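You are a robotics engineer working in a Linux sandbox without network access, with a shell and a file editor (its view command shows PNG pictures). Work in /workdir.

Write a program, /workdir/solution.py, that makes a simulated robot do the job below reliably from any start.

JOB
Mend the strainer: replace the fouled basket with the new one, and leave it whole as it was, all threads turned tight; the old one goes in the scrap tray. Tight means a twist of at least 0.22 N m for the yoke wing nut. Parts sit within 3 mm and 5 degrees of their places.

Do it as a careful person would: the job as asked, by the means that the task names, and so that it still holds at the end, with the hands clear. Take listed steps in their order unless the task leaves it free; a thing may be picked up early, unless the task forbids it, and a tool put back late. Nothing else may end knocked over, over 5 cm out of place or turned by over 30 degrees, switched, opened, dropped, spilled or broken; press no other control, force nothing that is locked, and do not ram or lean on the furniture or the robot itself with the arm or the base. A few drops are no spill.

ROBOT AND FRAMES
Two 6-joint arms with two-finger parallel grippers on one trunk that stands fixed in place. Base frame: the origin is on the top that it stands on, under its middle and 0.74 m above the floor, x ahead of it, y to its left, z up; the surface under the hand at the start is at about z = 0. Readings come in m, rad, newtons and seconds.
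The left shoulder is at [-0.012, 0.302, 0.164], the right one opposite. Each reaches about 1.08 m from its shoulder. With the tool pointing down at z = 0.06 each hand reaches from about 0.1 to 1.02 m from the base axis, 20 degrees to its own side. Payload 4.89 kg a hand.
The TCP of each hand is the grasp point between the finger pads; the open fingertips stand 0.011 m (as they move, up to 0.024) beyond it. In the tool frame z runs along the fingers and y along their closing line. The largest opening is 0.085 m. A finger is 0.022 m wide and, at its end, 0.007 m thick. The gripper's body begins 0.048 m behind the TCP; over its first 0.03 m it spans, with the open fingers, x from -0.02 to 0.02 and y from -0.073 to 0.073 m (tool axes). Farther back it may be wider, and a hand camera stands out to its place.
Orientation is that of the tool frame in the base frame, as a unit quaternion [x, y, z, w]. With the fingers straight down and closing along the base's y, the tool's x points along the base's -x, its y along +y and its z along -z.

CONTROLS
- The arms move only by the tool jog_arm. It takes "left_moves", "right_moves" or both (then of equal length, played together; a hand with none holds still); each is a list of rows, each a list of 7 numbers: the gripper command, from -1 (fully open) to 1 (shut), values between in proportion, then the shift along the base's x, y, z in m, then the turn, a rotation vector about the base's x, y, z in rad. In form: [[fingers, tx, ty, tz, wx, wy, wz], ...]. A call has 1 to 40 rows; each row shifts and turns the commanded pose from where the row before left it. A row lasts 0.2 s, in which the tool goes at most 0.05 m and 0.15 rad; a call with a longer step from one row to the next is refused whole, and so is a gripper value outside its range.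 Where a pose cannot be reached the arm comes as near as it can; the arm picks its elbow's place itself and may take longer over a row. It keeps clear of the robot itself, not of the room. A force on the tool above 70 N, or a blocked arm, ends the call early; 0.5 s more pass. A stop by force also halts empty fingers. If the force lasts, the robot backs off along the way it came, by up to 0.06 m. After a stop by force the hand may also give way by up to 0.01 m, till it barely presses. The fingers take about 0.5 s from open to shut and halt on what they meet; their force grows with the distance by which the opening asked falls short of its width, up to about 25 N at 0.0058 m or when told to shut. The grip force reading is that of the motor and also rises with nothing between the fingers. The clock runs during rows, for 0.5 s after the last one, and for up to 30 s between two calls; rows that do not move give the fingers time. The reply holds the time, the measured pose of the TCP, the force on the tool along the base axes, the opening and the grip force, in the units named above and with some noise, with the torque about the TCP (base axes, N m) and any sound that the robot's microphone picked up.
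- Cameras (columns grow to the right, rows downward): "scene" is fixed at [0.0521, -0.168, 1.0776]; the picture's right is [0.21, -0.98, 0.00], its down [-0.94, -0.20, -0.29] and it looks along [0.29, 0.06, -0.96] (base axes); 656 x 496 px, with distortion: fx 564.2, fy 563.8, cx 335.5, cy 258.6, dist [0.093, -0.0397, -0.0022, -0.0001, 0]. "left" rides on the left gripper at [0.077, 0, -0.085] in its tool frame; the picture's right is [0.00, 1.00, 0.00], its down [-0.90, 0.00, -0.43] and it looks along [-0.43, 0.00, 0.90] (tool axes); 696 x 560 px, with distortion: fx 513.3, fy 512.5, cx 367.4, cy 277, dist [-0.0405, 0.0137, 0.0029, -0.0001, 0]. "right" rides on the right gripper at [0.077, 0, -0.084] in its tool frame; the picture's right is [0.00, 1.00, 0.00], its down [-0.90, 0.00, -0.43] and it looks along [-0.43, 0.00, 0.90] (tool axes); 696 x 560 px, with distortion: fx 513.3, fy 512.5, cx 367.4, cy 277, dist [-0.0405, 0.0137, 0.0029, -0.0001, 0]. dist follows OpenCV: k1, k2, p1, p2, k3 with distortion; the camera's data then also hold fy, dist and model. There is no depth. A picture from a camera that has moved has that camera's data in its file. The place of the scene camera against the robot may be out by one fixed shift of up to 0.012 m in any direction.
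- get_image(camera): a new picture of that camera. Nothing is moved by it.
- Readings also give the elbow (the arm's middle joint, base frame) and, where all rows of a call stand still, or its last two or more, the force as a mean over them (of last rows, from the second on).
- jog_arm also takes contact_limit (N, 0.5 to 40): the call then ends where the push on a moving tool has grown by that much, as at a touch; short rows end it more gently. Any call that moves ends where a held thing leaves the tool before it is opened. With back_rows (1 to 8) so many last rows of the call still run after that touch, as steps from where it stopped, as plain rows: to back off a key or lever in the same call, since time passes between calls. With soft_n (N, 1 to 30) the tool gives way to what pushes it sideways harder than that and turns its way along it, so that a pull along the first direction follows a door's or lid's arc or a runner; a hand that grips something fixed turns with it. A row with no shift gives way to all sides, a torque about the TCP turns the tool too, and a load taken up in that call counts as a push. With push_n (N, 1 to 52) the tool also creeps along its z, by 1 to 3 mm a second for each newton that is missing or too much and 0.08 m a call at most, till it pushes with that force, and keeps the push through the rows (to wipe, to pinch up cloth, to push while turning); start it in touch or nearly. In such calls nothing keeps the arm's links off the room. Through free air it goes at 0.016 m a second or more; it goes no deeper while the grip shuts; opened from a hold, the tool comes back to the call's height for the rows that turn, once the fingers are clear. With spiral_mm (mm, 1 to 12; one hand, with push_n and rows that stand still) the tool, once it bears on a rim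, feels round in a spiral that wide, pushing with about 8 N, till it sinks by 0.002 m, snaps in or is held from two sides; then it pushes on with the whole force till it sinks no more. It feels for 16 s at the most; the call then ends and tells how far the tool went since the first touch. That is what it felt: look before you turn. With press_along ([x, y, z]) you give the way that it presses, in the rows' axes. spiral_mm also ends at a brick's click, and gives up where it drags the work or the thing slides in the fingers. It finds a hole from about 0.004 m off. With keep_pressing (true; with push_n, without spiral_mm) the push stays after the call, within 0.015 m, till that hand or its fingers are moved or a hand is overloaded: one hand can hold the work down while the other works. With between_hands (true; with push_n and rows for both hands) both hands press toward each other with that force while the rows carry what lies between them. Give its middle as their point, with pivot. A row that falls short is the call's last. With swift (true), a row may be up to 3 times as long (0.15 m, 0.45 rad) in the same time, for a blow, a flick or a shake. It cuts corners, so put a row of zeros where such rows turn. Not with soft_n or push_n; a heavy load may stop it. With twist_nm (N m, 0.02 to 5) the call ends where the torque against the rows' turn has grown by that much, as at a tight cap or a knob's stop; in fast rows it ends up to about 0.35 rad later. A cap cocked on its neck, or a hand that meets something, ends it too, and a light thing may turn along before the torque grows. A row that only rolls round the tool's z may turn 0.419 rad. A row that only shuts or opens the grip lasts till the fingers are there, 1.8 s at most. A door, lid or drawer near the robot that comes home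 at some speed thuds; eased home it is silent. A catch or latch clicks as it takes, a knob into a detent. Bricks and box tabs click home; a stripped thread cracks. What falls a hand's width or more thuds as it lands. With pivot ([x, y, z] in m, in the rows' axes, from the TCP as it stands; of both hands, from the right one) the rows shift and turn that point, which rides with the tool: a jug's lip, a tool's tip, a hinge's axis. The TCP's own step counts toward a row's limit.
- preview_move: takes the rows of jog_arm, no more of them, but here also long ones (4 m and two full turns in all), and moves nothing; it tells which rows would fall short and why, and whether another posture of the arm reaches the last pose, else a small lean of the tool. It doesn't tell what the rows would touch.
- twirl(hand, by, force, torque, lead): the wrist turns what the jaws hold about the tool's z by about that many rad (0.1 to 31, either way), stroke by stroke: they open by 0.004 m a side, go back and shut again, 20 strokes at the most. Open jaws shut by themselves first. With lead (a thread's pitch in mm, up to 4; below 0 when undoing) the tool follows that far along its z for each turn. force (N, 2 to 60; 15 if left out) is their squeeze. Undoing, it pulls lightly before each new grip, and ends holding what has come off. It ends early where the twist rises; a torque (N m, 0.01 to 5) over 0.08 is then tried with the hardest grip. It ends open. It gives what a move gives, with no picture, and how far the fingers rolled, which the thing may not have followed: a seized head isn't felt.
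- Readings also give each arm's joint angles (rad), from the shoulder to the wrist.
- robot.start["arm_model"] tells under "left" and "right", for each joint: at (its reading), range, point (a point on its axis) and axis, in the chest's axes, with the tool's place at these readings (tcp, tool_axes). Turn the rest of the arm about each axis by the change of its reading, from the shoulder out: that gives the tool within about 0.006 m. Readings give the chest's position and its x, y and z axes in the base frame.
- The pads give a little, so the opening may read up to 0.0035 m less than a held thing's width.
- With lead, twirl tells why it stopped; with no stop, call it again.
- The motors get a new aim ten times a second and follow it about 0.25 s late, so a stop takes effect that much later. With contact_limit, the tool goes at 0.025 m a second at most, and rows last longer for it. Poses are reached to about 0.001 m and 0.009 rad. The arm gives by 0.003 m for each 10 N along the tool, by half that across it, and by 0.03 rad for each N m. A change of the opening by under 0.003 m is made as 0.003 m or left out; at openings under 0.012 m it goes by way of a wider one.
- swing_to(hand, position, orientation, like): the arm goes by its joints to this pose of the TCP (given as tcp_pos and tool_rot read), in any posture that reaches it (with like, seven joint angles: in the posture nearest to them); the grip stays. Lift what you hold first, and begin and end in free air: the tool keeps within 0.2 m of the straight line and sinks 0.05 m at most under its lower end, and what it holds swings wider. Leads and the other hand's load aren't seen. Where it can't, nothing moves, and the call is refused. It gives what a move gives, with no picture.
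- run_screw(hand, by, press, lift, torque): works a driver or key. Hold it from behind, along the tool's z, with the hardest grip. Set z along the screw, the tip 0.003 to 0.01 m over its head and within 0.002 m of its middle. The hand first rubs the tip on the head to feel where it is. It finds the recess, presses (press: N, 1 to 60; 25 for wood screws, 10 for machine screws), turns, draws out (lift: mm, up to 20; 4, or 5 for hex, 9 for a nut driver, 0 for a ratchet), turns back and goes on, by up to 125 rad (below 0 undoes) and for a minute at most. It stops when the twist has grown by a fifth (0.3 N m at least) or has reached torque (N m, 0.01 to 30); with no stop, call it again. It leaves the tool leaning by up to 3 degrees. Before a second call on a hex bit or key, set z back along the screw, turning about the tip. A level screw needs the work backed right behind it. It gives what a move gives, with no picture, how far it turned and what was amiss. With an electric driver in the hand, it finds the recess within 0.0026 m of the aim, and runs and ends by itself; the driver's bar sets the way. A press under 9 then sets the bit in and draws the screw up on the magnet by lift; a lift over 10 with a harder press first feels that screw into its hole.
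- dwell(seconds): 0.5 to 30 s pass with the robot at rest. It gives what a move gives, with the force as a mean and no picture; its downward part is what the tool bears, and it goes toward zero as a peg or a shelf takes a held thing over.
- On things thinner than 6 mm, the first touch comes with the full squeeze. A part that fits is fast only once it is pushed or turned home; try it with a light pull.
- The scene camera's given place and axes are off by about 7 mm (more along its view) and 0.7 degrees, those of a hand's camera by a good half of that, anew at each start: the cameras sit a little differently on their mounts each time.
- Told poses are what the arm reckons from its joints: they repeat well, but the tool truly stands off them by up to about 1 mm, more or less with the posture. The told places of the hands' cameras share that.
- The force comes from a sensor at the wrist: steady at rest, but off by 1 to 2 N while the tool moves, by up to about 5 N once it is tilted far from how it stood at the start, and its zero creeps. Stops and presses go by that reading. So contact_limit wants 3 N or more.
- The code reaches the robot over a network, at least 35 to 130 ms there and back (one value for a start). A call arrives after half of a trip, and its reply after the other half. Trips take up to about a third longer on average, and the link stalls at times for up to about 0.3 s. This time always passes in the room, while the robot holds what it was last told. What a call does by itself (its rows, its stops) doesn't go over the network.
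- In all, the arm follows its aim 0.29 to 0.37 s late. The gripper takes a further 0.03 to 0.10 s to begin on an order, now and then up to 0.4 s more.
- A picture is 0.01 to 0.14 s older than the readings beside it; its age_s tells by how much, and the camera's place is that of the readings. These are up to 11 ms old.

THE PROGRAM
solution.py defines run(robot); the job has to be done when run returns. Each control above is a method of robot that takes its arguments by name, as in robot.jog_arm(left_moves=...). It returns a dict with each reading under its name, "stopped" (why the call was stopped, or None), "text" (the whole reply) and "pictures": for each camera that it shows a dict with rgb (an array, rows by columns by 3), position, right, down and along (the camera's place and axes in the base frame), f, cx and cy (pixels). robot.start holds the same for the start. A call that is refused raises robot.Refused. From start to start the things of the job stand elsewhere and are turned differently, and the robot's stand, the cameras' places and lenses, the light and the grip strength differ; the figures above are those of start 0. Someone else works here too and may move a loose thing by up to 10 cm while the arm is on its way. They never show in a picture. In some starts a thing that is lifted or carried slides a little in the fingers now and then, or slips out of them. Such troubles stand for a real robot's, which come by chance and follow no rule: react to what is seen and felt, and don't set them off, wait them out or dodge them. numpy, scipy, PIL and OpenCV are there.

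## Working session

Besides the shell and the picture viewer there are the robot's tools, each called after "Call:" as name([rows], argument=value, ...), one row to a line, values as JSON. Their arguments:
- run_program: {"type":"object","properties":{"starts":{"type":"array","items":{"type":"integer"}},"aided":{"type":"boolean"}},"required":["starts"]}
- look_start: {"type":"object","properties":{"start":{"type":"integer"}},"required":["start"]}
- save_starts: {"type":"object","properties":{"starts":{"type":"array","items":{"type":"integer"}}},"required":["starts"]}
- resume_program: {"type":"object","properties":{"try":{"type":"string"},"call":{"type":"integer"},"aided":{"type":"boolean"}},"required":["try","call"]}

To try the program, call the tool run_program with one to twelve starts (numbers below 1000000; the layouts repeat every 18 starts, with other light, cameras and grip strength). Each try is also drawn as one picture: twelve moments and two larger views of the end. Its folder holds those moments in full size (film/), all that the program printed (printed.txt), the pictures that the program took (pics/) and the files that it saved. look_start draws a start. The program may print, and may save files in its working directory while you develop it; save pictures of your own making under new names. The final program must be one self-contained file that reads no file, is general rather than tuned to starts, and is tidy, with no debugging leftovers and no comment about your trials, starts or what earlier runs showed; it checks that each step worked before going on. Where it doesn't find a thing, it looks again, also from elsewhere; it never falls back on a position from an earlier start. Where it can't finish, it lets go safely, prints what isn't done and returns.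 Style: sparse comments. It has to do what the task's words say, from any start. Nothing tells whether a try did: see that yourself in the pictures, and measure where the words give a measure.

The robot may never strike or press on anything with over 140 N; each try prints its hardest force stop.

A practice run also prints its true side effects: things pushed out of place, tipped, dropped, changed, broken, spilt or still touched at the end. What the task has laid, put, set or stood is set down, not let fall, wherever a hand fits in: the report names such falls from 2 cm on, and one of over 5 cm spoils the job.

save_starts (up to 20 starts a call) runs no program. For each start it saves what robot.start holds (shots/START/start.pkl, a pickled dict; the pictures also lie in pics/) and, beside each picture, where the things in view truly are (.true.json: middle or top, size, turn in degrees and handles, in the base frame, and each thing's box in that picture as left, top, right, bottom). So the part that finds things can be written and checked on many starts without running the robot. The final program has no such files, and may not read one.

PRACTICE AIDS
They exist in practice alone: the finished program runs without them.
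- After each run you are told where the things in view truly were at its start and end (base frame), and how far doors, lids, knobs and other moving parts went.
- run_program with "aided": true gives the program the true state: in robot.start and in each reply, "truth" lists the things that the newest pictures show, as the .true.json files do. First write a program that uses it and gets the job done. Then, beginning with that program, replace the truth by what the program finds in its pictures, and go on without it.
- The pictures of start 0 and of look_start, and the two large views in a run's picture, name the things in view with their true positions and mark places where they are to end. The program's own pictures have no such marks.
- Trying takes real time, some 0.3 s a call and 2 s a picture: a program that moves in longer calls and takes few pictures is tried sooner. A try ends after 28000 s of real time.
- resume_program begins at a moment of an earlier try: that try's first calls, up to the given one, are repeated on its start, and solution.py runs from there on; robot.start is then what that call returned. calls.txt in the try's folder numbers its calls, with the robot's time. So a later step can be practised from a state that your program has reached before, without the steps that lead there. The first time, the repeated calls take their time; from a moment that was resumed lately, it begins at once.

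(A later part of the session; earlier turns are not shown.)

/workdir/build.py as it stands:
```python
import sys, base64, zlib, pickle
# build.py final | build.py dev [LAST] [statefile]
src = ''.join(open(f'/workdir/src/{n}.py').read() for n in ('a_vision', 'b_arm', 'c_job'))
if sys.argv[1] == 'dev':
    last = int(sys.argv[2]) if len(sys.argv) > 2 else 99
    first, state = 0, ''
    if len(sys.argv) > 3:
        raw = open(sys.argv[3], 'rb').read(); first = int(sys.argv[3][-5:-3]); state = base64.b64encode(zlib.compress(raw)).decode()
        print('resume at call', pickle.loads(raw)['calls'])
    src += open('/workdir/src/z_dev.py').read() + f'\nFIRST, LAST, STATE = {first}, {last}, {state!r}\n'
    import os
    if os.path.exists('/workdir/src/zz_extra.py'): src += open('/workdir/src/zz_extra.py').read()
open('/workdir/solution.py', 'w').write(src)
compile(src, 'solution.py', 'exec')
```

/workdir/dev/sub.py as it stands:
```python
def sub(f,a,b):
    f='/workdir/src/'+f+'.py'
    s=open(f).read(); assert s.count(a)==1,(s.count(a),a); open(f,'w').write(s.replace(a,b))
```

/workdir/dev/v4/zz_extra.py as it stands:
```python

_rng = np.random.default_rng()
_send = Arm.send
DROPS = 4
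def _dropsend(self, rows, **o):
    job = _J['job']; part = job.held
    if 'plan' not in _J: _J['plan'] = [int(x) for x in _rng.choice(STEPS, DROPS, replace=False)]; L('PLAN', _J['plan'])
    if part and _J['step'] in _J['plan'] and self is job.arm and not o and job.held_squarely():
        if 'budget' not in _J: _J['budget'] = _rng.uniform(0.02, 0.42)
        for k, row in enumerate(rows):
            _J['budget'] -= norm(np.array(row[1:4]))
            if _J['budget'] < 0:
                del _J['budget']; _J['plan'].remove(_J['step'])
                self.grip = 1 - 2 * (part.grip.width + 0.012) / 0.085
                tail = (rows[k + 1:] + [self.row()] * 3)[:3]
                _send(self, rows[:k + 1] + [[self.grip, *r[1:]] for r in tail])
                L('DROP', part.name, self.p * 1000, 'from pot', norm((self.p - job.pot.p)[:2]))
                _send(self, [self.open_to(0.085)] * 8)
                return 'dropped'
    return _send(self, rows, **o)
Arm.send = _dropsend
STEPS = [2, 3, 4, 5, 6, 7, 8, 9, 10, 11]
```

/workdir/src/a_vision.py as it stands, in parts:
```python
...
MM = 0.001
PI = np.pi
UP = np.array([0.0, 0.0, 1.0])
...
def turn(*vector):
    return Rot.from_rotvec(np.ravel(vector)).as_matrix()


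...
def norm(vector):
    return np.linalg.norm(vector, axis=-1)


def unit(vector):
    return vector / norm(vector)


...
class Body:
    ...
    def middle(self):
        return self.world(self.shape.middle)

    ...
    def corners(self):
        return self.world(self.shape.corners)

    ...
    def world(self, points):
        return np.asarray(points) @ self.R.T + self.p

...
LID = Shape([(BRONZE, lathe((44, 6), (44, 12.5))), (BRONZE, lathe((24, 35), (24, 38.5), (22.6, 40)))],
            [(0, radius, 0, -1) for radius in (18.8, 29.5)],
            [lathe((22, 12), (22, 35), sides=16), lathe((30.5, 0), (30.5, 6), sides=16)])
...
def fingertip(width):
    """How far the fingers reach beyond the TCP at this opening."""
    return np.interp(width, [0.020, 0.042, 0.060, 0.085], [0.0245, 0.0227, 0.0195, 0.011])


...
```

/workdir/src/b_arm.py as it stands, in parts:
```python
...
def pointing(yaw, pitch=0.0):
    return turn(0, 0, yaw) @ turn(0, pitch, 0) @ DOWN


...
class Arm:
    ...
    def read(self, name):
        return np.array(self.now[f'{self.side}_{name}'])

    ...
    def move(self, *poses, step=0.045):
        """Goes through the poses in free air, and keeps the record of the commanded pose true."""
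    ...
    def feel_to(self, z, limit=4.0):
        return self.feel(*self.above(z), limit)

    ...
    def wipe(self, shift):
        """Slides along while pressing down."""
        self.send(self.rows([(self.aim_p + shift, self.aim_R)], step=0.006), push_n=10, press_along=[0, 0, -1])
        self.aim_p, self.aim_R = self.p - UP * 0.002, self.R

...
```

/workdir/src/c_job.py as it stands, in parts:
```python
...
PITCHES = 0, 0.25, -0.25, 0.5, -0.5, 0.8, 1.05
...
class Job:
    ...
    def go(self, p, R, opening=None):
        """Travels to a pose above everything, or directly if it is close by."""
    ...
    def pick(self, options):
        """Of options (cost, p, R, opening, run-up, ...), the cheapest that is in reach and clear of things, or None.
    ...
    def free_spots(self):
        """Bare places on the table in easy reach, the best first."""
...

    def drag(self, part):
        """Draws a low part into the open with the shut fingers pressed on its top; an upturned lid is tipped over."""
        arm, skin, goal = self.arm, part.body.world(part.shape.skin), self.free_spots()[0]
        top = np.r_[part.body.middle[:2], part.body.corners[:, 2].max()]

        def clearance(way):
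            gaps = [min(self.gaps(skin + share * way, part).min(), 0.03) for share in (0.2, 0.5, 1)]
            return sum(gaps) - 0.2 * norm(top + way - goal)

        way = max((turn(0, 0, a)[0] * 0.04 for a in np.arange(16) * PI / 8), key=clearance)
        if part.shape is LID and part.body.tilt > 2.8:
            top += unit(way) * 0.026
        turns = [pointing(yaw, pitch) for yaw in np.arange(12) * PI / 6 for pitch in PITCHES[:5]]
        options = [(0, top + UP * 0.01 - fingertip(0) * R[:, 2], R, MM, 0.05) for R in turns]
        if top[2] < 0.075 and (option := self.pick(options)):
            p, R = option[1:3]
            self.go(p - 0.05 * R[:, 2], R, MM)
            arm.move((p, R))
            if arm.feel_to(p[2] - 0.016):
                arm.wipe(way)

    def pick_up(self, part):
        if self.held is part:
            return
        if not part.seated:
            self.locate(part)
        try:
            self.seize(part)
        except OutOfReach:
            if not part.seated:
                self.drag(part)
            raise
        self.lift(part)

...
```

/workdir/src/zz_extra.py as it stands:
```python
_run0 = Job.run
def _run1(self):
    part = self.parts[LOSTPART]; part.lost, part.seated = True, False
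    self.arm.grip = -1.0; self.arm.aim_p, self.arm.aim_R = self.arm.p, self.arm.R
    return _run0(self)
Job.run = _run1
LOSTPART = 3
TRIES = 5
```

```bash
cd /workdir; grep -A12 ">> drag" runs/035_start158/log.txt | grep -v "preview\|hunt" | cut -c1-300 | head -60; grep SETTLE runs/035_start158/log.txt; tail -1 runs/035_start158/log.txt; ls -l --time-style=full-iso runs/035_start158 | head -8;  ls -lt --time-style=full-iso runs/035_start158 | head -4; ls -l --time-style=full-iso src/zz_extra.py
```

```text
[ 525.7 c159] >> drag lid
   165 t532.0 n24 g1.0 d[ -65.1  -10.6 -126.5] w[ 27.  -25.5 116. ]  -> p[ 248.9 -359.1  124.5] F[ 0.  -0.3 -0.4] M0.00 w0.0 j -0.43 -2.53  
   166 t533.3 n3 g1.0 d[ -0.1  -0.1 -50. ] w[ 0.   0.  -0.1]  -> p[ 248.4 -359.5   74.3] F[-0.1 -0.1 -0.1] M0.02 w0.0 j -0.43 -2.53  
   167 t534.5 n4 g1.0 d[  0.    0.  -15.9] w[0. 0. 0.] [('contact_limit', 4.0)] -> p[ 249.  -359.3   71.4] F[-0.1 -0.3 -0.7] M0.04 w0.0 j -0.43 -2.53  ["right hand out of reach, approached as far as the arm can: row 2 (row 2: the arm would meet the robot's body; short by 0.004 m and 0.0 rad)"]
[ 534.5 c167] >> recover
   168 t535.6 n1 g0.6 d[0. 0. 0.] w[0. 0. 0.]  -> p[ 249.  -359.2   71.3] F[-0.2 -0.1 -0.4] M0.04 w14.7 j -0.43 -2.52  
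   169 t539.1 n14 g0.6 d[ 0.6  0.5 52.8] w[-0.1 -0.1 -0.1] [('contact_limit', 12)] -> p[ 248.7 -359.3  124.3] F[ 0.1  0.1 -0.8] M0.00 w14.7 j -0.43 -2.52  
[ 539.1 c169] >> find lid
   170 t545.6 n29 g-1.0 d[-25.7 316.5 229.7] w[ -30.    25.6 -115.3]  -> p[223.5 -43.1 354.6] F[-0.8 -1.2 -1.4] M-0.05 w85.1 j 0.66 0.61  
--
[ 587.2 c183] >> drag lid
--
[ 647.8 c217] >> drag lid
--
[ 705.1 c254] >> drag lid
   258 t710.0 n17 g1.0 d[ -57.5  -10.6 -126.9] w[-12.6 -25.5 -58. ]  -> p[ 259.9 -356.4  124.3] F[-0.3  0.1 -0.4] M0.02 w0.0 j -0.38 0.67  
   259 t711.3 n3 g1.0 d[ -0.    0.1 -49.9] w[ 0. -0. -0.]  -> p[ 260.1 -355.6   74.7] F[-0.5 -0.4  0.1] M0.02 w0.0 j -0.38 0.67  
   260 t713.0 n5 g1.0 d[  0.    0.  -16.1] w[0. 0. 0.] [('contact_limit', 4.0)] -> p[ 259.9 -355.8   63.9] F[ 0.1  0.1 -0.3] M0.01 w0.0 j -0.38 0.67  ["right hand out of reach, approached as far as the arm can: row 5 (row 5: the arm would meet the robot's body; short by 0.003 m and 0.0 rad)"]
[ 713.0 c260] >> recover
   261 t714.1 n1 g0.6 d[0. 0. 0.] w[0. 0. 0.]  -> p[ 259.9 -355.9   64.1] F[-0.1 -0.1  0.3] M-0.01 w14.7 j -0.38 0.67  
   262 t717.3 n12 g0.6 d[ 0.3 -0.2 45.6] w[-0.2  0.1  0. ] [('contact_limit', 12)] -> p[ 260.2 -355.5  109.8] F[-0.2  0.5 -0.6] M0.00 w14.7 j -0.38 0.67  
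[ 717.3 c262] >> find lid
   263 t721.8 n19 g-1.0 d[-36.7 313.1 236.9] w[10.1 25.5 58.6]  -> p[222.9 -42.2 346. ] F[-0.9 -1.3 -1.5] M-0.05 w85.1 j 0.67 0.61  
[ 721.8 c264] look 33
[ 721.8 c264]   pot [189.7 -42.6   0. ] y62.7 t0.0 s0.68/1923  | err [ 0.7 -0.6  0. ] a-0 tilt0 studs [('[-0.   0.2]', 0.38), ('[-0.   0.2]', 0.47)]
--
[ 763.1 c274] >> drag lid
   276 t768.4 n20 g1.0 d[ -57.5  -10.7 -126.6] w[ 20.3 -25.5  86.9]  -> p[ 261.4 -354.3  124.8] F[-0.1  0.  -0.7] M-0.01 w0.0 j -0.37 -1.93  
   277 t769.7 n3 g1.0 d[  0.   -0.1 -50.2] w[0. 0. 0.]  -> p[ 261.7 -354.4   74. ] F[-0.6  0.7 -0.1] M0.01 w0.0 j -0.37 -1.94  
   278 t771.2 n4 g1.0 d[  0.    0.  -15.8] w[0. 0. 0.] [('contact_limit', 4.0)] -> p[ 261.5 -354.3   63.7] F[ 0.1  0.1 -0.3] M-0.01 w0.0 j -0.37 -1.94  ["right hand out of reach, approached as far as the arm can: row 4 (row 4: the arm would meet the robot's body; short by 0.004 m and 0.0 rad)"]
[ 771.2 c278] >> recover
   279 t772.4 n1 g0.6 d[0. 0. 0.] w[0. 0. 0.]  -> p[ 261.5 -354.3   63.9] F[-0.3  0.2  0.6] M-0.01 w14.7 j -0.37 -1.94  
   280 t775.5 n12 g0.6 d[-0.3  0.7 45.4] w[-0.2 -0.2 -0.1] [('contact_limit', 12)] -> p[ 261.5 -353.   109.3] F[-0.2  0.  -1.1] M-0.03 w14.7 j -0.36 -1.93  
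   281 t777.4 n6 g0.6 d[  0.    0.  226.1] w[0. 0. 0.]  -> p[ 261.3 -353.1  335. ] F[-0.3 -0.1 -0.6] M-0.01 w14.7 j -0.36 -1.93  
[ 777.4 c281] end cpu 188
[ 511.5 c157]   SETTLE lid  [ 272.6 -349.    40. ] y106.5 t180.0 s0.00/0  | err [ 1.6 -0.  -0. ] a-67 tilt180
[ 573.0 c181]   SETTLE lid  [ 272.6 -349.1   40. ] y174.2 t180.0 s0.00/0  | err [ 1.6 -0.1 -0. ] a1 tilt180
[ 634.3 c215]   SETTLE lid  [ 272.6 -349.1   40. ] y-96.0 t180.0 s0.00/0  | err [ 1.6 -0.1 -0. ] a-89 tilt180
[ 690.7 c252]   SETTLE lid  [ 283.9 -344.9   40. ] y-167.1 t180.0 s0.00/0  | err [ 0.9  0.1 -0. ] a20 tilt180
[ 748.6 c272]   SETTLE lid  [ 285.8 -344.4   40. ] y150.1 t180.0 s0.00/0  | err [ 0.8 -0.4 -0. ] a-22 tilt180
[ 777.4 c281] end cpu 188
total 45016
-rw-r--r-- 1 agent agent    6144 1970-01-01 00:00:00.000000000 +0000 calls.txt
drwxr-xr-x 2 agent agent    4096 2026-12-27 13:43:09.638145395 +0000 film
-rw-r--r-- 1 agent agent 1248079 1970-01-01 00:00:00.000000000 +0000 film.png
-rw-r--r-- 1 agent agent   22746 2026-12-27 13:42:17.549636162 +0000 log.txt
drwxr-xr-x 2 agent agent    4096 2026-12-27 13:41:59.236970533 +0000 pics
-rw-r--r-- 1 agent agent     479 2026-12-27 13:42:15.661024364 +0000 printed.txt
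-rw-r--r-- 1 agent agent   95148 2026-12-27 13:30:47.222723468 +0000 solution.py
total 45016
drwxr-xr-x 2 agent agent    4096 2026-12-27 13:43:09.638145395 +0000 film
-rw-r--r-- 1 agent agent   22746 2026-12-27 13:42:17.549636162 +0000 log.txt
-rw-r--r-- 1 agent agent     479 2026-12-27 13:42:15.661024364 +0000 printed.txt
-rw-r--r-- 1 agent agent 247 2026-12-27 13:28:31.794244651 +0000 src/zz_extra.py
```

```bash
cd /workdir/dev; cat > /tmp/e.py <<'E'
import re
f='/workdir/src/c_job.py'; s=open(f).read()
a=s.index('    def drag(self, part):'); b=s.index('    def pick_up(self, part):')
s=s[:a]+'''    def drag(self, part):
        """Draws a low part into the open with the shut fingers pressed on its top; an upturned lid is tipped over."""
        arm, skin, goal = self.arm, part.body.world(part.shape.skin), self.free_spots()[0]
        top = np.r_[part.body.middle[:2], part.body.corners[:, 2].max()]
        part.lost = True

        def worth(way):
            gaps = [min(self.gaps(skin + share * way).min(), 0.03) for share in (0.2, 0.5, 1)]
            return sum(gaps) - 0.2 * norm(top + way - goal) + 2 * min(norm((top + way)[:2] - arm.base), 0.3)

        way = max((turn(0, 0, a)[0] * 0.04 for a in np.arange(16) * PI / 8), key=worth)
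        tip = top - UP * 0.006 + unit(way) * 0.026 * (part.shape is LID and part.body.tilt > 2.8)
        turns = [pointing(yaw, pitch) for yaw in np.arange(12) * PI / 6 for pitch in PITCHES[:5]]
        options = [(abs(R[:, 0] @ unit(way)), tip - fingertip(0) * R[:, 2], R, MM, 0.06) for R in turns]
        if top[2] < 0.075 and (option := self.pick(options)):
            p, R = option[1:3]
            self.go(p - 0.06 * R[:, 2], R, MM)
            arm.move((p + UP * 0.016, R))
            if arm.feel_to(p[2]):
                arm.wipe(way)

'''+s[b:]
open(f,'w').write(s)
E
python3 /tmp/e.py; cd ..; sed -i 's/TRIES = 5/TRIES = 4/' src/zz_extra.py; python3 build.py dev 5 runs/031_start158/state05.pk
```

```text
resume at call 131
```

Call:
resume_program(try="031_start158", call=145, aided=true)

```text
start 158: the program ran to its end; ended at 713 s after 99 calls; force stops 0; side effects: none; picture: runs/036_start158/film.png
truly, at the start (base frame, m): strainer pot middle [0.189, -0.042, 0.094], turned -117.0 degrees; new basket middle [0.271, -0.248, 0.061], turned -175.0 degrees; strainer lid middle [0.189, -0.042, 0.139], turned -117.0 degrees; clamp yoke middle [0.189, -0.042, 0.165], turned -117.0 degrees; yoke wing nut middle [0.215, 0.01, 0.183], turned -117.0 degrees; yoke wing nut middle [0.163, -0.094, 0.183], turned -117.0 degrees; scrap tray top [0.283, 0.22, 0.004], turned -130.0 degrees; leaflet middle [0.552, -0.003, 0.133], turned -97.0 degrees
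truly, at the end (base frame, m): strainer pot middle [0.189, -0.042, 0.094], turned -117.0 degrees; new basket middle [0.282, -0.272, 0.061], turned -170.0 degrees; strainer lid middle [0.251, -0.355, 0.02], turned -9.0 degrees; clamp yoke middle [0.319, -0.362, 0.006], turned -114.0 degrees; yoke wing nut middle [0.339, -0.096, 0.012], turned -118.0 degrees; yoke wing nut middle [0.37, 0.075, 0.012], turned 47.0 degrees; fouled basket middle [0.189, -0.041, 0.085], turned -117.0 degrees; scrap tray top [0.283, 0.22, 0.004], turned -130.0 degrees
remove: the lid cannot be gripped where it is
remove: the lid cannot be gripped where it is
remove: the lid cannot be gripped where it is
remove: the lid cannot be gripped where it is
Not done: take off the lid; put the fouled basket in the tray; put on the new basket; put on the lid; put on the yoke; put on the wing nut; put on the wing nut; tighten the wing nut; tighten the wing nut; check that the fouled basket is in the tray
```

```bash
cd /workdir; grep -v "preview\|hunt\|look\|see new" runs/036_start158/log.txt | awk '/SETTLE/{f=1} />> find/{f=0} f' | cut -c1-280 | head -90; tail -1 runs/036_start158/log.txt
```

```text
[ 512.5 c157]   SETTLE lid  [ 272.6 -349.1   40. ] y92.1 t180.0 s0.00/0  | err [ 1.6 -0.1  0. ] a-81 tilt180
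   158 t526.5 n22 g-1.0 d[33.3  2.1  1.3] w[ 30.   25.5 133.9]  -> p[ 312.6 -350.   250.6] F[-1.4 -1.  -0.9] M0.00 w85.1 j -0.18 -0.17  
[ 526.5 c159]   see lid True [ 272.3 -349.7   40. ] y92.4 t180.0 s0.56/922  | err [ 1.3 -0.7  0. ] a-81 tilt180
[ 526.5 c159] >> seize lid
[ 526.5 c159] !! choose_grasp the lid cannot be gripped where it is
[ 526.5 c159] !! seize the lid cannot be gripped where it is
[ 526.5 c159] >> drag lid
   161 t532.6 n24 g1.0 d[  -6.4   -8.6 -134.9] w[ 46.  -31.1 110.8]  -> p[ 306.4 -358.6  116.4] F[-0.2 -0.4 -0.5] M-0.01 w0.0 j -0.47 -2.58  
   162 t533.8 n2 g1.0 d[ -7.4  13.  -42.4] w[ 0. -0.  0.]  -> p[ 298.9 -345.1   73.6] F[-0.3 -0.1 -0.5] M0.00 w0.0 j -0.43 -2.54  
   163 t535.2 n4 g1.0 d[  0.    0.  -15.9] w[0. 0. 0.] [('contact_limit', 4.0)] -> p[ 298.9 -345.2   65.7] F[-0.1 -0.8 -0.3] M-0.01 w0.0 j -0.43 -2.54 stopped in row 4 (right hand): the force on the tool changed by as much as was asked; the  
   164 t537.3 n7 g1.0 d[37.  15.3  0. ] w[0. 0. 0.] [('push_n', 10), ('press_along', [0, 0, -1])] -> p[ 336.1 -329.6   53.2] F[-0.2 -0.4 -0.4] M0.00 w0.0 j -0.32 -2.43  
[ 537.3 c164] >> recover
   165 t538.4 n1 g0.6 d[0. 0. 0.] w[0. 0. 0.]  -> p[ 336.1 -329.7   53.2] F[-0.4 -0.3 -0.4] M0.00 w14.7 j -0.33 -2.43  
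   166 t541.4 n11 g0.6 d[ 5.  -8.7 40.8] w[0. 0. 0.] [('contact_limit', 12)] -> p[ 341.7 -339.1   93.6] F[-0.2  0.  -1.3] M0.00 w14.7 j -0.35 -2.46  
[ 571.0 c176]   SETTLE lid  [ 265.1 -351.3   40. ] y113.1 t180.0 s0.00/0  | err [ 1.1 -0.3 -0. ] a-59 tilt180
   177 t583.8 n22 g-1.0 d[33.2  1.2  1. ] w[ 30.2  25.5 134.2]  -> p[ 313.4 -351.6  251.9] F[-1.2 -0.9 -0.9] M0.00 w85.1 j -0.19 -0.17  
[ 583.8 c178]   see lid True [ 264.7 -352.    40. ] y112.8 t180.0 s0.55/918  | err [ 0.7 -1.  -0. ] a-59 tilt180
[ 583.8 c178] >> seize lid
[ 583.8 c178] !! choose_grasp the lid cannot be gripped where it is
[ 583.8 c178] !! seize the lid cannot be gripped where it is
[ 583.8 c178] >> drag lid
   180 t588.5 n17 g1.0 d[  -4.3  -25.8 -143.3] w[  3.7   2.1 -59.9]  -> p[ 309.1 -377.5  108.6] F[-0.5 -0.2 -1.4] M0.02 w0.0 j -0.63 0.37  
   181 t589.8 n3 g1.0 d[-14.4  25.  -36.9] w[-0.  -0.  -0.1]  -> p[ 294.5 -352.4   72. ] F[-0.2 -0.8 -1.5] M0.00 w0.0 j -0.58 0.41  
   182 t591.1 n5 g1.0 d[  0.    0.  -16.2] w[0. 0. 0.] [('contact_limit', 4.0)] -> p[ 294.4 -352.4   66. ] F[-0.2 -0.6  0.4] M-0.02 w0.0 j -0.58 0.41 stopped in row 4 (right hand): the force on the tool changed by as much as was asked; the  
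   183 t593.3 n7 g1.0 d[37.  15.3  0. ] w[0. 0. 0.] [('push_n', 10), ('press_along', [0, 0, -1])] -> p[ 331.6 -336.6   53.8] F[-0.2 -0.7 -1.3] M-0.02 w0.0 j -0.47 0.52  
[ 593.3 c183] >> recover
   184 t594.4 n1 g0.6 d[0. 0. 0.] w[0. 0. 0.]  -> p[ 331.7 -336.8   53.7] F[-0.4 -0.6 -1.2] M-0.01 w14.7 j -0.47 0.51  
   185 t597.3 n11 g0.6 d[  9.8 -16.9  36.9] w[0. 0. 0.] [('contact_limit', 12)] -> p[ 342.  -353.1   90.8] F[-0.5 -0.3 -1.6] M-0.03 w14.7 j -0.50 0.48  
[ 626.3 c195]   SETTLE lid  [ 256.3 -354.    40. ] y172.7 t180.0 s0.00/0  | err [ 1.3  0.  -0. ] a1 tilt180
   196 t640.7 n22 g-1.0 d[33.3  1.4  0.9] w[ 30.3  25.5 135.1]  -> p[ 313.2 -353.   251.4] F[-0.9 -1.  -1.2] M-0.01 w85.1 j -0.20 -0.18  
[ 640.7 c197]   see lid True [ 256.1 -354.7   40. ] y172.8 t180.0 s0.54/921  | err [ 1.1 -0.7 -0. ] a1 tilt180
[ 640.7 c197] >> seize lid
[ 640.7 c197] !! choose_grasp the lid cannot be gripped where it is
[ 640.7 c197] !! seize the lid cannot be gripped where it is
[ 640.7 c197] >> drag lid
   204 t647.1 n24 g1.0 d[ -20.7  -19.  -135.3] w[ 46.1 -31.1 110.9]  -> p[ 291.7 -372.4  116. ] F[-0.6  0.2 -0.6] M0.00 w0.0 j -0.55 -2.66  
   205 t648.2 n2 g1.0 d[ -7.3  12.8 -42.2] w[-0.  -0.  -0.1]  -> p[ 284.8 -359.    73.8] F[-0.2 -0.1 -0.5] M0.02 w0.0 j -0.52 -2.63  
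   206 t649.8 n5 g1.0 d[  0.   0. -16.] w[0. 0. 0.] [('contact_limit', 4.0)] -> p[ 284.9 -359.2   65.5] F[ 0.7 -0.7  0. ] M0.01 w0.0 j -0.52 -2.63 stopped in row 5 (right hand): the force on the tool changed by as much as was asked; the  
   207 t651.9 n7 g1.0 d[40.  0.  0.] w[0. 0. 0.] [('push_n', 10), ('press_along', [0, 0, -1])] -> p[ 324.6 -359.5   50.8] F[-0.6 -0.2 -0.8] M-0.04 w0.0 j -0.44 -2.56  
[ 651.9 c207] >> recover
   208 t653.0 n1 g0.6 d[0. 0. 0.] w[0. 0. 0.]  -> p[ 324.6 -359.6   50.8] F[-0.6 -0.1 -0.5] M-0.03 w14.7 j -0.45 -2.56  
   209 t656.0 n11 g0.6 d[ 4.9 -8.7 40.7] w[-0.1 -0.4  0. ] [('contact_limit', 12)] -> p[ 329.  -368.    91.3] F[-0.3 -0.2 -1.1] M-0.02 w14.7 j -0.47 -2.58  
[ 684.8 c219]   SETTLE lid  [ 257.3 -354.1   40. ] y-155.3 t180.0 s0.00/0  | err [ 1.3 -0.1  0. ] a33 tilt180
   220 t698.0 n22 g-1.0 d[33.3  1.1  0.9] w[ 30.3  25.5 135.1]  -> p[ 313.2 -352.5  251.4] F[-1.  -1.  -1.1] M0.00 w85.1 j -0.19 -0.17  
[ 698.0 c221]   see lid True [ 257.3 -354.7   40. ] y-155.5 t180.0 s0.54/918  | err [ 1.3 -0.7 -0. ] a33 tilt180
[ 698.0 c221] >> seize lid
[ 698.0 c221] !! choose_grasp the lid cannot be gripped where it is
[ 698.0 c221] !! seize the lid cannot be gripped where it is
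[ 698.0 c221] >> drag lid
   224 t702.5 n16 g1.0 d[ -21.5   -9.  -135.3] w[ -4.5 -11.6 -59.6]  -> p[ 291.6 -362.2  116.2] F[-0.2 -0.6 -0.5] M-0.01 w0.0 j -0.52 0.52  
   225 t703.7 n2 g1.0 d[ -7.4  12.8 -42.3] w[-0.  -0.   0.1]  -> p[ 284.5 -349.    73.5] F[-0.3 -0.4 -0.9] M-0.01 w0.0 j -0.48 0.55  
   226 t705.1 n4 g1.0 d[  0.    0.  -15.9] w[0. 0. 0.] [('contact_limit', 4.0)] -> p[ 285.1 -349.3   65.8] F[ 0.2 -0.1  0.3] M0.01 w0.0 j -0.48 0.56 stopped in row 4 (right hand): the force on the tool changed by as much as was asked; the  
   227 t707.2 n7 g1.0 d[37.  15.3  0. ] w[0. 0. 0.] [('push_n', 10), ('press_along', [0, 0, -1])] -> p[ 321.4 -333.9   52.7] F[-0.6  0.  -1.2] M-0.01 w0.0 j -0.36 0.67  
[ 707.2 c227] >> recover
   228 t708.4 n1 g0.6 d[0. 0. 0.] w[0. 0. 0.]  -> p[ 321.4 -333.8   52.7] F[-0.6 -0.3 -1.1] M0.00 w14.7 j -0.35 0.68  
   229 t711.3 n11 g0.6 d[ 5.1 -8.4 40.8] w[-0.5  0.  -0.1] [('contact_limit', 12)] -> p[ 327.2 -342.5   93.9] F[-0.5 -0.5 -1.2] M-0.03 w14.7 j -0.37 0.67  
   230 t713.2 n6 g0.6 d[  0.    0.  238.5] w[0. 0. 0.]  -> p[ 326.7 -342.7  331.9] F[-0.2  0.2 -1.4] M0.00 w14.7 j -0.37 0.67  
[ 713.2 c230] end cpu 163
[ 713.2 c230] end cpu 163
```

```bash
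cd /workdir/dev; cat > /tmp/e.py <<'E'
from sub import sub
sub('c_job','''"""Draws a low part into the open with the shut fingers pressed on its top; an upturned lid is tipped over."""''','''"""Draws a low part into the open, with the shut fingers pressed on its top."""''')
sub('c_job','''        tip = top - UP * 0.006 + unit(way) * 0.026 * (part.shape is LID and part.body.tilt > 2.8)
''','')
sub('c_job','''        options = [(abs(R[:, 0] @ unit(way)), tip - fingertip(0) * R[:, 2], R, MM, 0.06) for R in turns]
''','''        options = [(0, top - fingertip(0) * R[:, 2], R, MM, 0.06) for R in turns]
''')
sub('c_job','''            arm.move((p + UP * 0.016, R))
            if arm.feel_to(p[2]):''','''            arm.move((p + UP * 0.012, R))
            if arm.feel_to(p[2] - 0.006):''')
E
PYTHONPATH=. python3 /tmp/e.py; cd ..; sed -i 's/TRIES = 4/TRIES = 4/; s/LOSTPART = 3/LOSTPART = 2/' src/zz_extra.py; python3 build.py dev 4 runs/031_start147/state04.pk
```

```text
resume at call 146
```

Call:
resume_program(try="031_start147", call=188, aided=true)

```text
start 147: the program ran to its end; ended at 633 s after 51 calls; force stops 0; side effects: none; picture: runs/037_start147/film.png
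truly, at the start (base frame, m): strainer pot middle [0.148, -0.138, 0.094], turned -95.0 degrees; new basket middle [0.167, -0.358, 0.061], turned -127.0 degrees; strainer lid middle [0.148, -0.138, 0.139], turned -95.0 degrees; clamp yoke middle [0.148, -0.138, 0.165], turned -95.0 degrees; yoke wing nut middle [0.154, -0.081, 0.183], turned -95.0 degrees; yoke wing nut middle [0.143, -0.196, 0.183], turned -95.0 degrees; leaflet middle [0.427, -0.1, 0.133], turned -84.0 degrees
truly, at the end (base frame, m): strainer pot middle [0.148, -0.139, 0.094], turned -96.0 degrees; new basket middle [0.167, -0.358, 0.061], turned -127.0 degrees; strainer lid middle [0.148, -0.139, 0.139], turned -96.0 degrees; clamp yoke middle [0.275, 0.31, 0.006], turned -8.0 degrees; yoke wing nut middle [0.271, -0.212, 0.012], turned 29.0 degrees; yoke wing nut middle [0.315, 0.163, 0.012], turned 85.0 degrees; scrap tray top [0.181, 0.179, 0.004], turned -102.0 degrees; scrap tray middle [0.181, 0.179, 0.015], turned -102.0 degrees
remove: the yoke cannot be gripped where it is
Not done: take off the lid; put the fouled basket in the tray; put on the new basket; put on the lid; put on the yoke; put on the wing nut; put on the wing nut; tighten the wing nut; tighten the wing nut; check that the fouled basket is in the tray
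```

```bash
cd /workdir; grep -v "preview\|hunt\|look\|see new" runs/037_start147/log.txt | awk '/SETTLE/{f=1} />> find/{f=0} f' | cut -c1-280 | head -90; tail -1 runs/037_start147/log.txt; sed -i 's/TRIES = 4/TRIES = 3/; s/LOSTPART = 2/LOSTPART = 4/' src/zz_extra.py; python3 build.py dev 6 runs/031_start160/state06.pk; grep -n "== step 5" -A40 runs/031_start160/log.txt | grep -c SETTLE
```

```text
[ 511.2 c156]   SETTLE yoke  [167.7 -26.7   1. ] y172.0 t5.1 s0.00/0  | err [-1.2 -0.1  0.9] a0 tilt0
   157 t523.1 n13 g-1.0 d[33.2 -1.2  1. ] w[14.7 25.5 65. ]  -> p[223.3 -26.9 251.1] F[-0.8  1.1  0.2] M0.09 w85.2 j 0.69 0.64  
[ 523.1 c158]   see yoke True [167.9 -26.2   1. ] y171.9 t5.1 s0.76/767  | err [-1.   0.3  0.9] a-0 tilt0
[ 523.1 c158] >> seize yoke
[ 523.1 c158] !! choose_grasp the yoke cannot be gripped where it is
[ 523.1 c158] !! seize the yoke cannot be gripped where it is
[ 523.1 c158] >> drag yoke
   160 t532.0 n37 g1.0 d[ -20.2   20.8 -163.2] w[ 75.4  24.6 191. ]  -> p[203.2  -6.4  87.8] F[-0.8  0.9 -0.1] M0.09 w0.0 j 0.84 -2.86  
   161 t533.4 n3 g1.0 d[-24.9 -14.2 -40.6] w[ 0.  -0.  -0.1]  -> p[177.6 -20.4  48. ] F[-0.9  0.3  0.1] M0.06 w0.0 j 0.86 -2.85  
   162 t534.9 n5 g1.0 d[  0.    0.  -18.4] w[0. 0. 0.] [('contact_limit', 4.0)] -> p[177.6 -20.1  38.1] F[-1.1  0.3  1. ] M0.05 w0.0 j 0.86 -2.85 stopped in row 5 (right hand): the force on the tool changed by as much as was asked; the  
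   163 t537.1 n7 g1.0 d[28.3 28.3  0. ] w[0. 0. 0.] [('push_n', 10), ('press_along', [0, 0, -1])] -> p[205.7   7.1  38.1] F[-5.2 -3.5 10.8] M0.05 w0.0 j 0.85 -2.85  
[ 537.1 c163] >> recover
   164 t538.6 n1 g0.6 d[0. 0. 0.] w[0. 0. 0.]  -> p[205.9   7.4  38.4] F[-1.5  0.4  1.4] M0.08 w14.8 j 0.85 -2.85  
   165 t541.6 n11 g0.6 d[17.  10.2 37.3] w[0. 0. 0.] [('contact_limit', 12)] -> p[222.5  17.1  72.4] F[-1.5  0.3 -0.3] M0.05 w14.8 j 0.84 -2.86  
[ 589.9 c175]   SETTLE yoke  [191.2   9.3   0.7] y172.2 t3.1 s0.00/0  | err [-0.9  1.   0.6] a0 tilt0
   176 t602.3 n13 g-1.0 d[33.9 -0.6  1.2] w[14.1 25.5 62.4]  -> p[224.7   9.7 250.9] F[-0.7  0.8  0.4] M0.05 w85.2 j 0.74 0.69  
[ 602.3 c177]   see yoke True [191.1   9.3   0.7] y172.1 t3.1 s0.77/791  | err [-0.9  1.   0.6] a0 tilt0
[ 602.3 c177] >> seize yoke
[ 602.3 c178]   grasp (1, (0, 0, 0.006), 0.004, 0.022, 0.045) [195.4   7.3  29.1] z [-4.7  1.1 -8.8] x [-8.7  1.   4.8] least -0.26
   179 t605.0 n6 g-0.1 d[ -12.7   -5.7 -191.2] w[ 3.3  2.9 -7.8]  -> p[211.4   3.9  60.3] F[-0.7  1.2  0.4] M0.10 w45.2 j 0.70 0.75  
[ 605.0 c180]   see yoke True [191.7   8.7   0.7] y172.1 t3.1 s0.69/1261  | err [-0.4  0.3  0.6] a0 tilt0
   181 t606.3 n2 g-0.1 d[ 0.6 -0.8 -0.3] w[ 0. -0. -0.]  -> p[212.2   3.   59.5] F[-0.7  1.   0.3] M0.09 w45.2 j 0.69 0.75  
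   182 t608.9 n9 g-0.1 d[-16.4   3.9 -30.6] w[ 0. -0. -0.] [('contact_limit', 5)] -> p[196.8   7.   29.4] F[-0.2  0.9 -0.2] M0.09 w45.2 j 0.72 0.78  
[ 608.9 c183]   see yoke True [191.9   8.6   0.7] y172.1 t3.1 s0.67/1124  | err [-0.1  0.3  0.6] a0 tilt0
   184 t610.3 n2 g-0.1 d[ 0.2 -0.   0. ] w[-0.  0. -0.]  -> p[196.9   6.9  29.4] F[-0.4  0.9 -0.4] M0.10 w45.2 j 0.72 0.78  
   185 t611.6 n1 g1.0 d[0. 0. 0.] w[0. 0. 0.]  -> p[197.    6.8  29.6] F[-0.4  1.   0.4] M0.09 w22.0 j 0.72 0.78  
[ 611.6 c185] >> lift yoke
   186 t613.0 n3 g1.0 d[0.  0.  8.4] w[0. 0. 0.] [('contact_limit', 9)] -> p[196.3   6.7  37.3] F[-0.8  1.1 -3.7] M0.06 w22.0 j 0.72 0.78  
   187 t614.1 n2 g1.0 d[16.4 -3.9 30.7] w[0. 0. 0.]  -> p[213.3   3.1  68.7] F[-0.7  1.2 -3.3] M0.08 w22.0 j 0.69 0.75  
[ 614.1 c188]   place [275. 310.   0.] y-8.0 t0.0 s0.00/0 room 0.046968997 lean 29 least -0.26
[ 614.1 c188] >> set_down
   189 t623.4 n40 g1.0 d[ 57.1 307.9 198.3] w[ -7.2 -61.4 170.4]  -> p[270.1 311.3 266.5] F[ 1.   0.  -2.5] M0.00 w22.0 j 1.26 -1.76  
   190 t625.3 n6 g1.0 d[   0.     0.  -188.1] w[0. 0. 0.]  -> p[270.5 310.9  78.3] F[ 0.5  0.2 -2.3] M0.00 w22.0 j 1.26 -1.76  
   192 t627.2 n5 g1.0 d[ -0.1  -0.  -37.8] w[-0.  0.  0.]  -> p[270.8 311.1  40.4] F[ 0.8 -0.3 -2.9] M0.00 w22.0 j 1.26 -1.76  
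   193 t628.5 n3 g1.0 d[  0.    0.  -11.8] w[0. 0. 0.] [('contact_limit', 3.5)] -> p[270.3 311.1  30.1] F[1.8 0.3 0.1] M-0.01 w22.0 j 1.26 -1.76  
[ 628.5 c193] >> let_go
   194 t629.7 n1 g-0.1 d[0. 0. 0.] w[0. 0. 0.]  -> p[270.2 310.7  28.7] F[1.1 0.2 0.4] M-0.01 w45.6 j 1.26 -1.76  
   195 t630.8 n2 g-0.1 d[-16.6   2.3  30.7] w[0. 0. 0.]  -> p[253.4 313.7  59.6] F[ 1.   0.  -0.1] M-0.03 w45.6 j 1.29 -1.73  
[ 630.8 c196]   see yoke True [275.2 310.5   0. ] y-7.6 t0.0 s0.76/1261  | err [ 0.2  0.5 -0.1] a0 tilt0
[ 630.8 c196] == step 5 remove lid
   197 t633.1 n7 g-0.1 d[  0.    0.  270.5] w[0. 0. 0.]  -> p[254.  313.4 298.5] F[0.8 0.2 0. ] M-0.05 w45.6 j 1.29 -1.74  ['right hand out of reach, approached as far as the arm can: row 7 (row 7: the arm would meet the other arm; short by 0.031 m and 0.0 rad)']
[ 633.1 c197] end cpu 83
[ 633.1 c197] end cpu 83
resume at call 149
1
```

```bash
cd /workdir; sed -i 's/part.lost, part.seated = True, False/part.lost, part.seated = True, False; part.body = part.body or self.seat(part)/' src/zz_extra.py; python3 build.py dev 6 runs/031_start160/state06.pk
```

```text
resume at call 149
```

Call:
resume_program(try="031_start160", call=163, aided=true)

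```text
start 160: the program ran to its end; ended at 729 s after 86 calls; force stops 0; side effects: none; picture: runs/038_start160/film.png
truly, at the start (base frame, m): strainer pot middle [0.291, -0.108, 0.094], turned -97.0 degrees; new basket middle [0.366, -0.333, 0.061], turned 144.0 degrees; strainer lid middle [0.291, -0.108, 0.139], turned -97.0 degrees; clamp yoke middle [0.291, -0.108, 0.165], turned -97.0 degrees; yoke wing nut middle [0.298, -0.05, 0.183], turned -97.0 degrees; yoke wing nut middle [0.285, -0.165, 0.183], turned -97.0 degrees; scrap tray top [0.276, 0.133, 0.004], turned -87.0 degrees; leaflet middle [0.587, -0.08, 0.133], turned -102.0 degrees; acetone bottle middle [0.672, -0.65, 0.11], turned -110.0 degrees
truly, at the end (base frame, m): strainer pot middle [0.291, -0.108, 0.094], turned -97.0 degrees; clamp yoke middle [0.42, -0.49, 0.006], turned -156.0 degrees; yoke wing nut middle [0.145, -0.146, 0.012], turned 53.0 degrees; fouled basket middle [0.263, 0.165, 0.038], turned 125.0 degrees; scrap tray top [0.275, 0.133, 0.004], turned -87.0 degrees; scrap tray middle [0.275, 0.133, 0.015], turned -87.0 degrees
scrap: the fouled basket is not seen in the tray yet
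scrap: the fouled basket is not where it was
scrap: the fouled basket is not where it was
Not done: put on the new basket; put on the lid; put on the yoke; put on the wing nut; put on the wing nut; tighten the wing nut; tighten the wing nut; check that the fouled basket is in the tray
```

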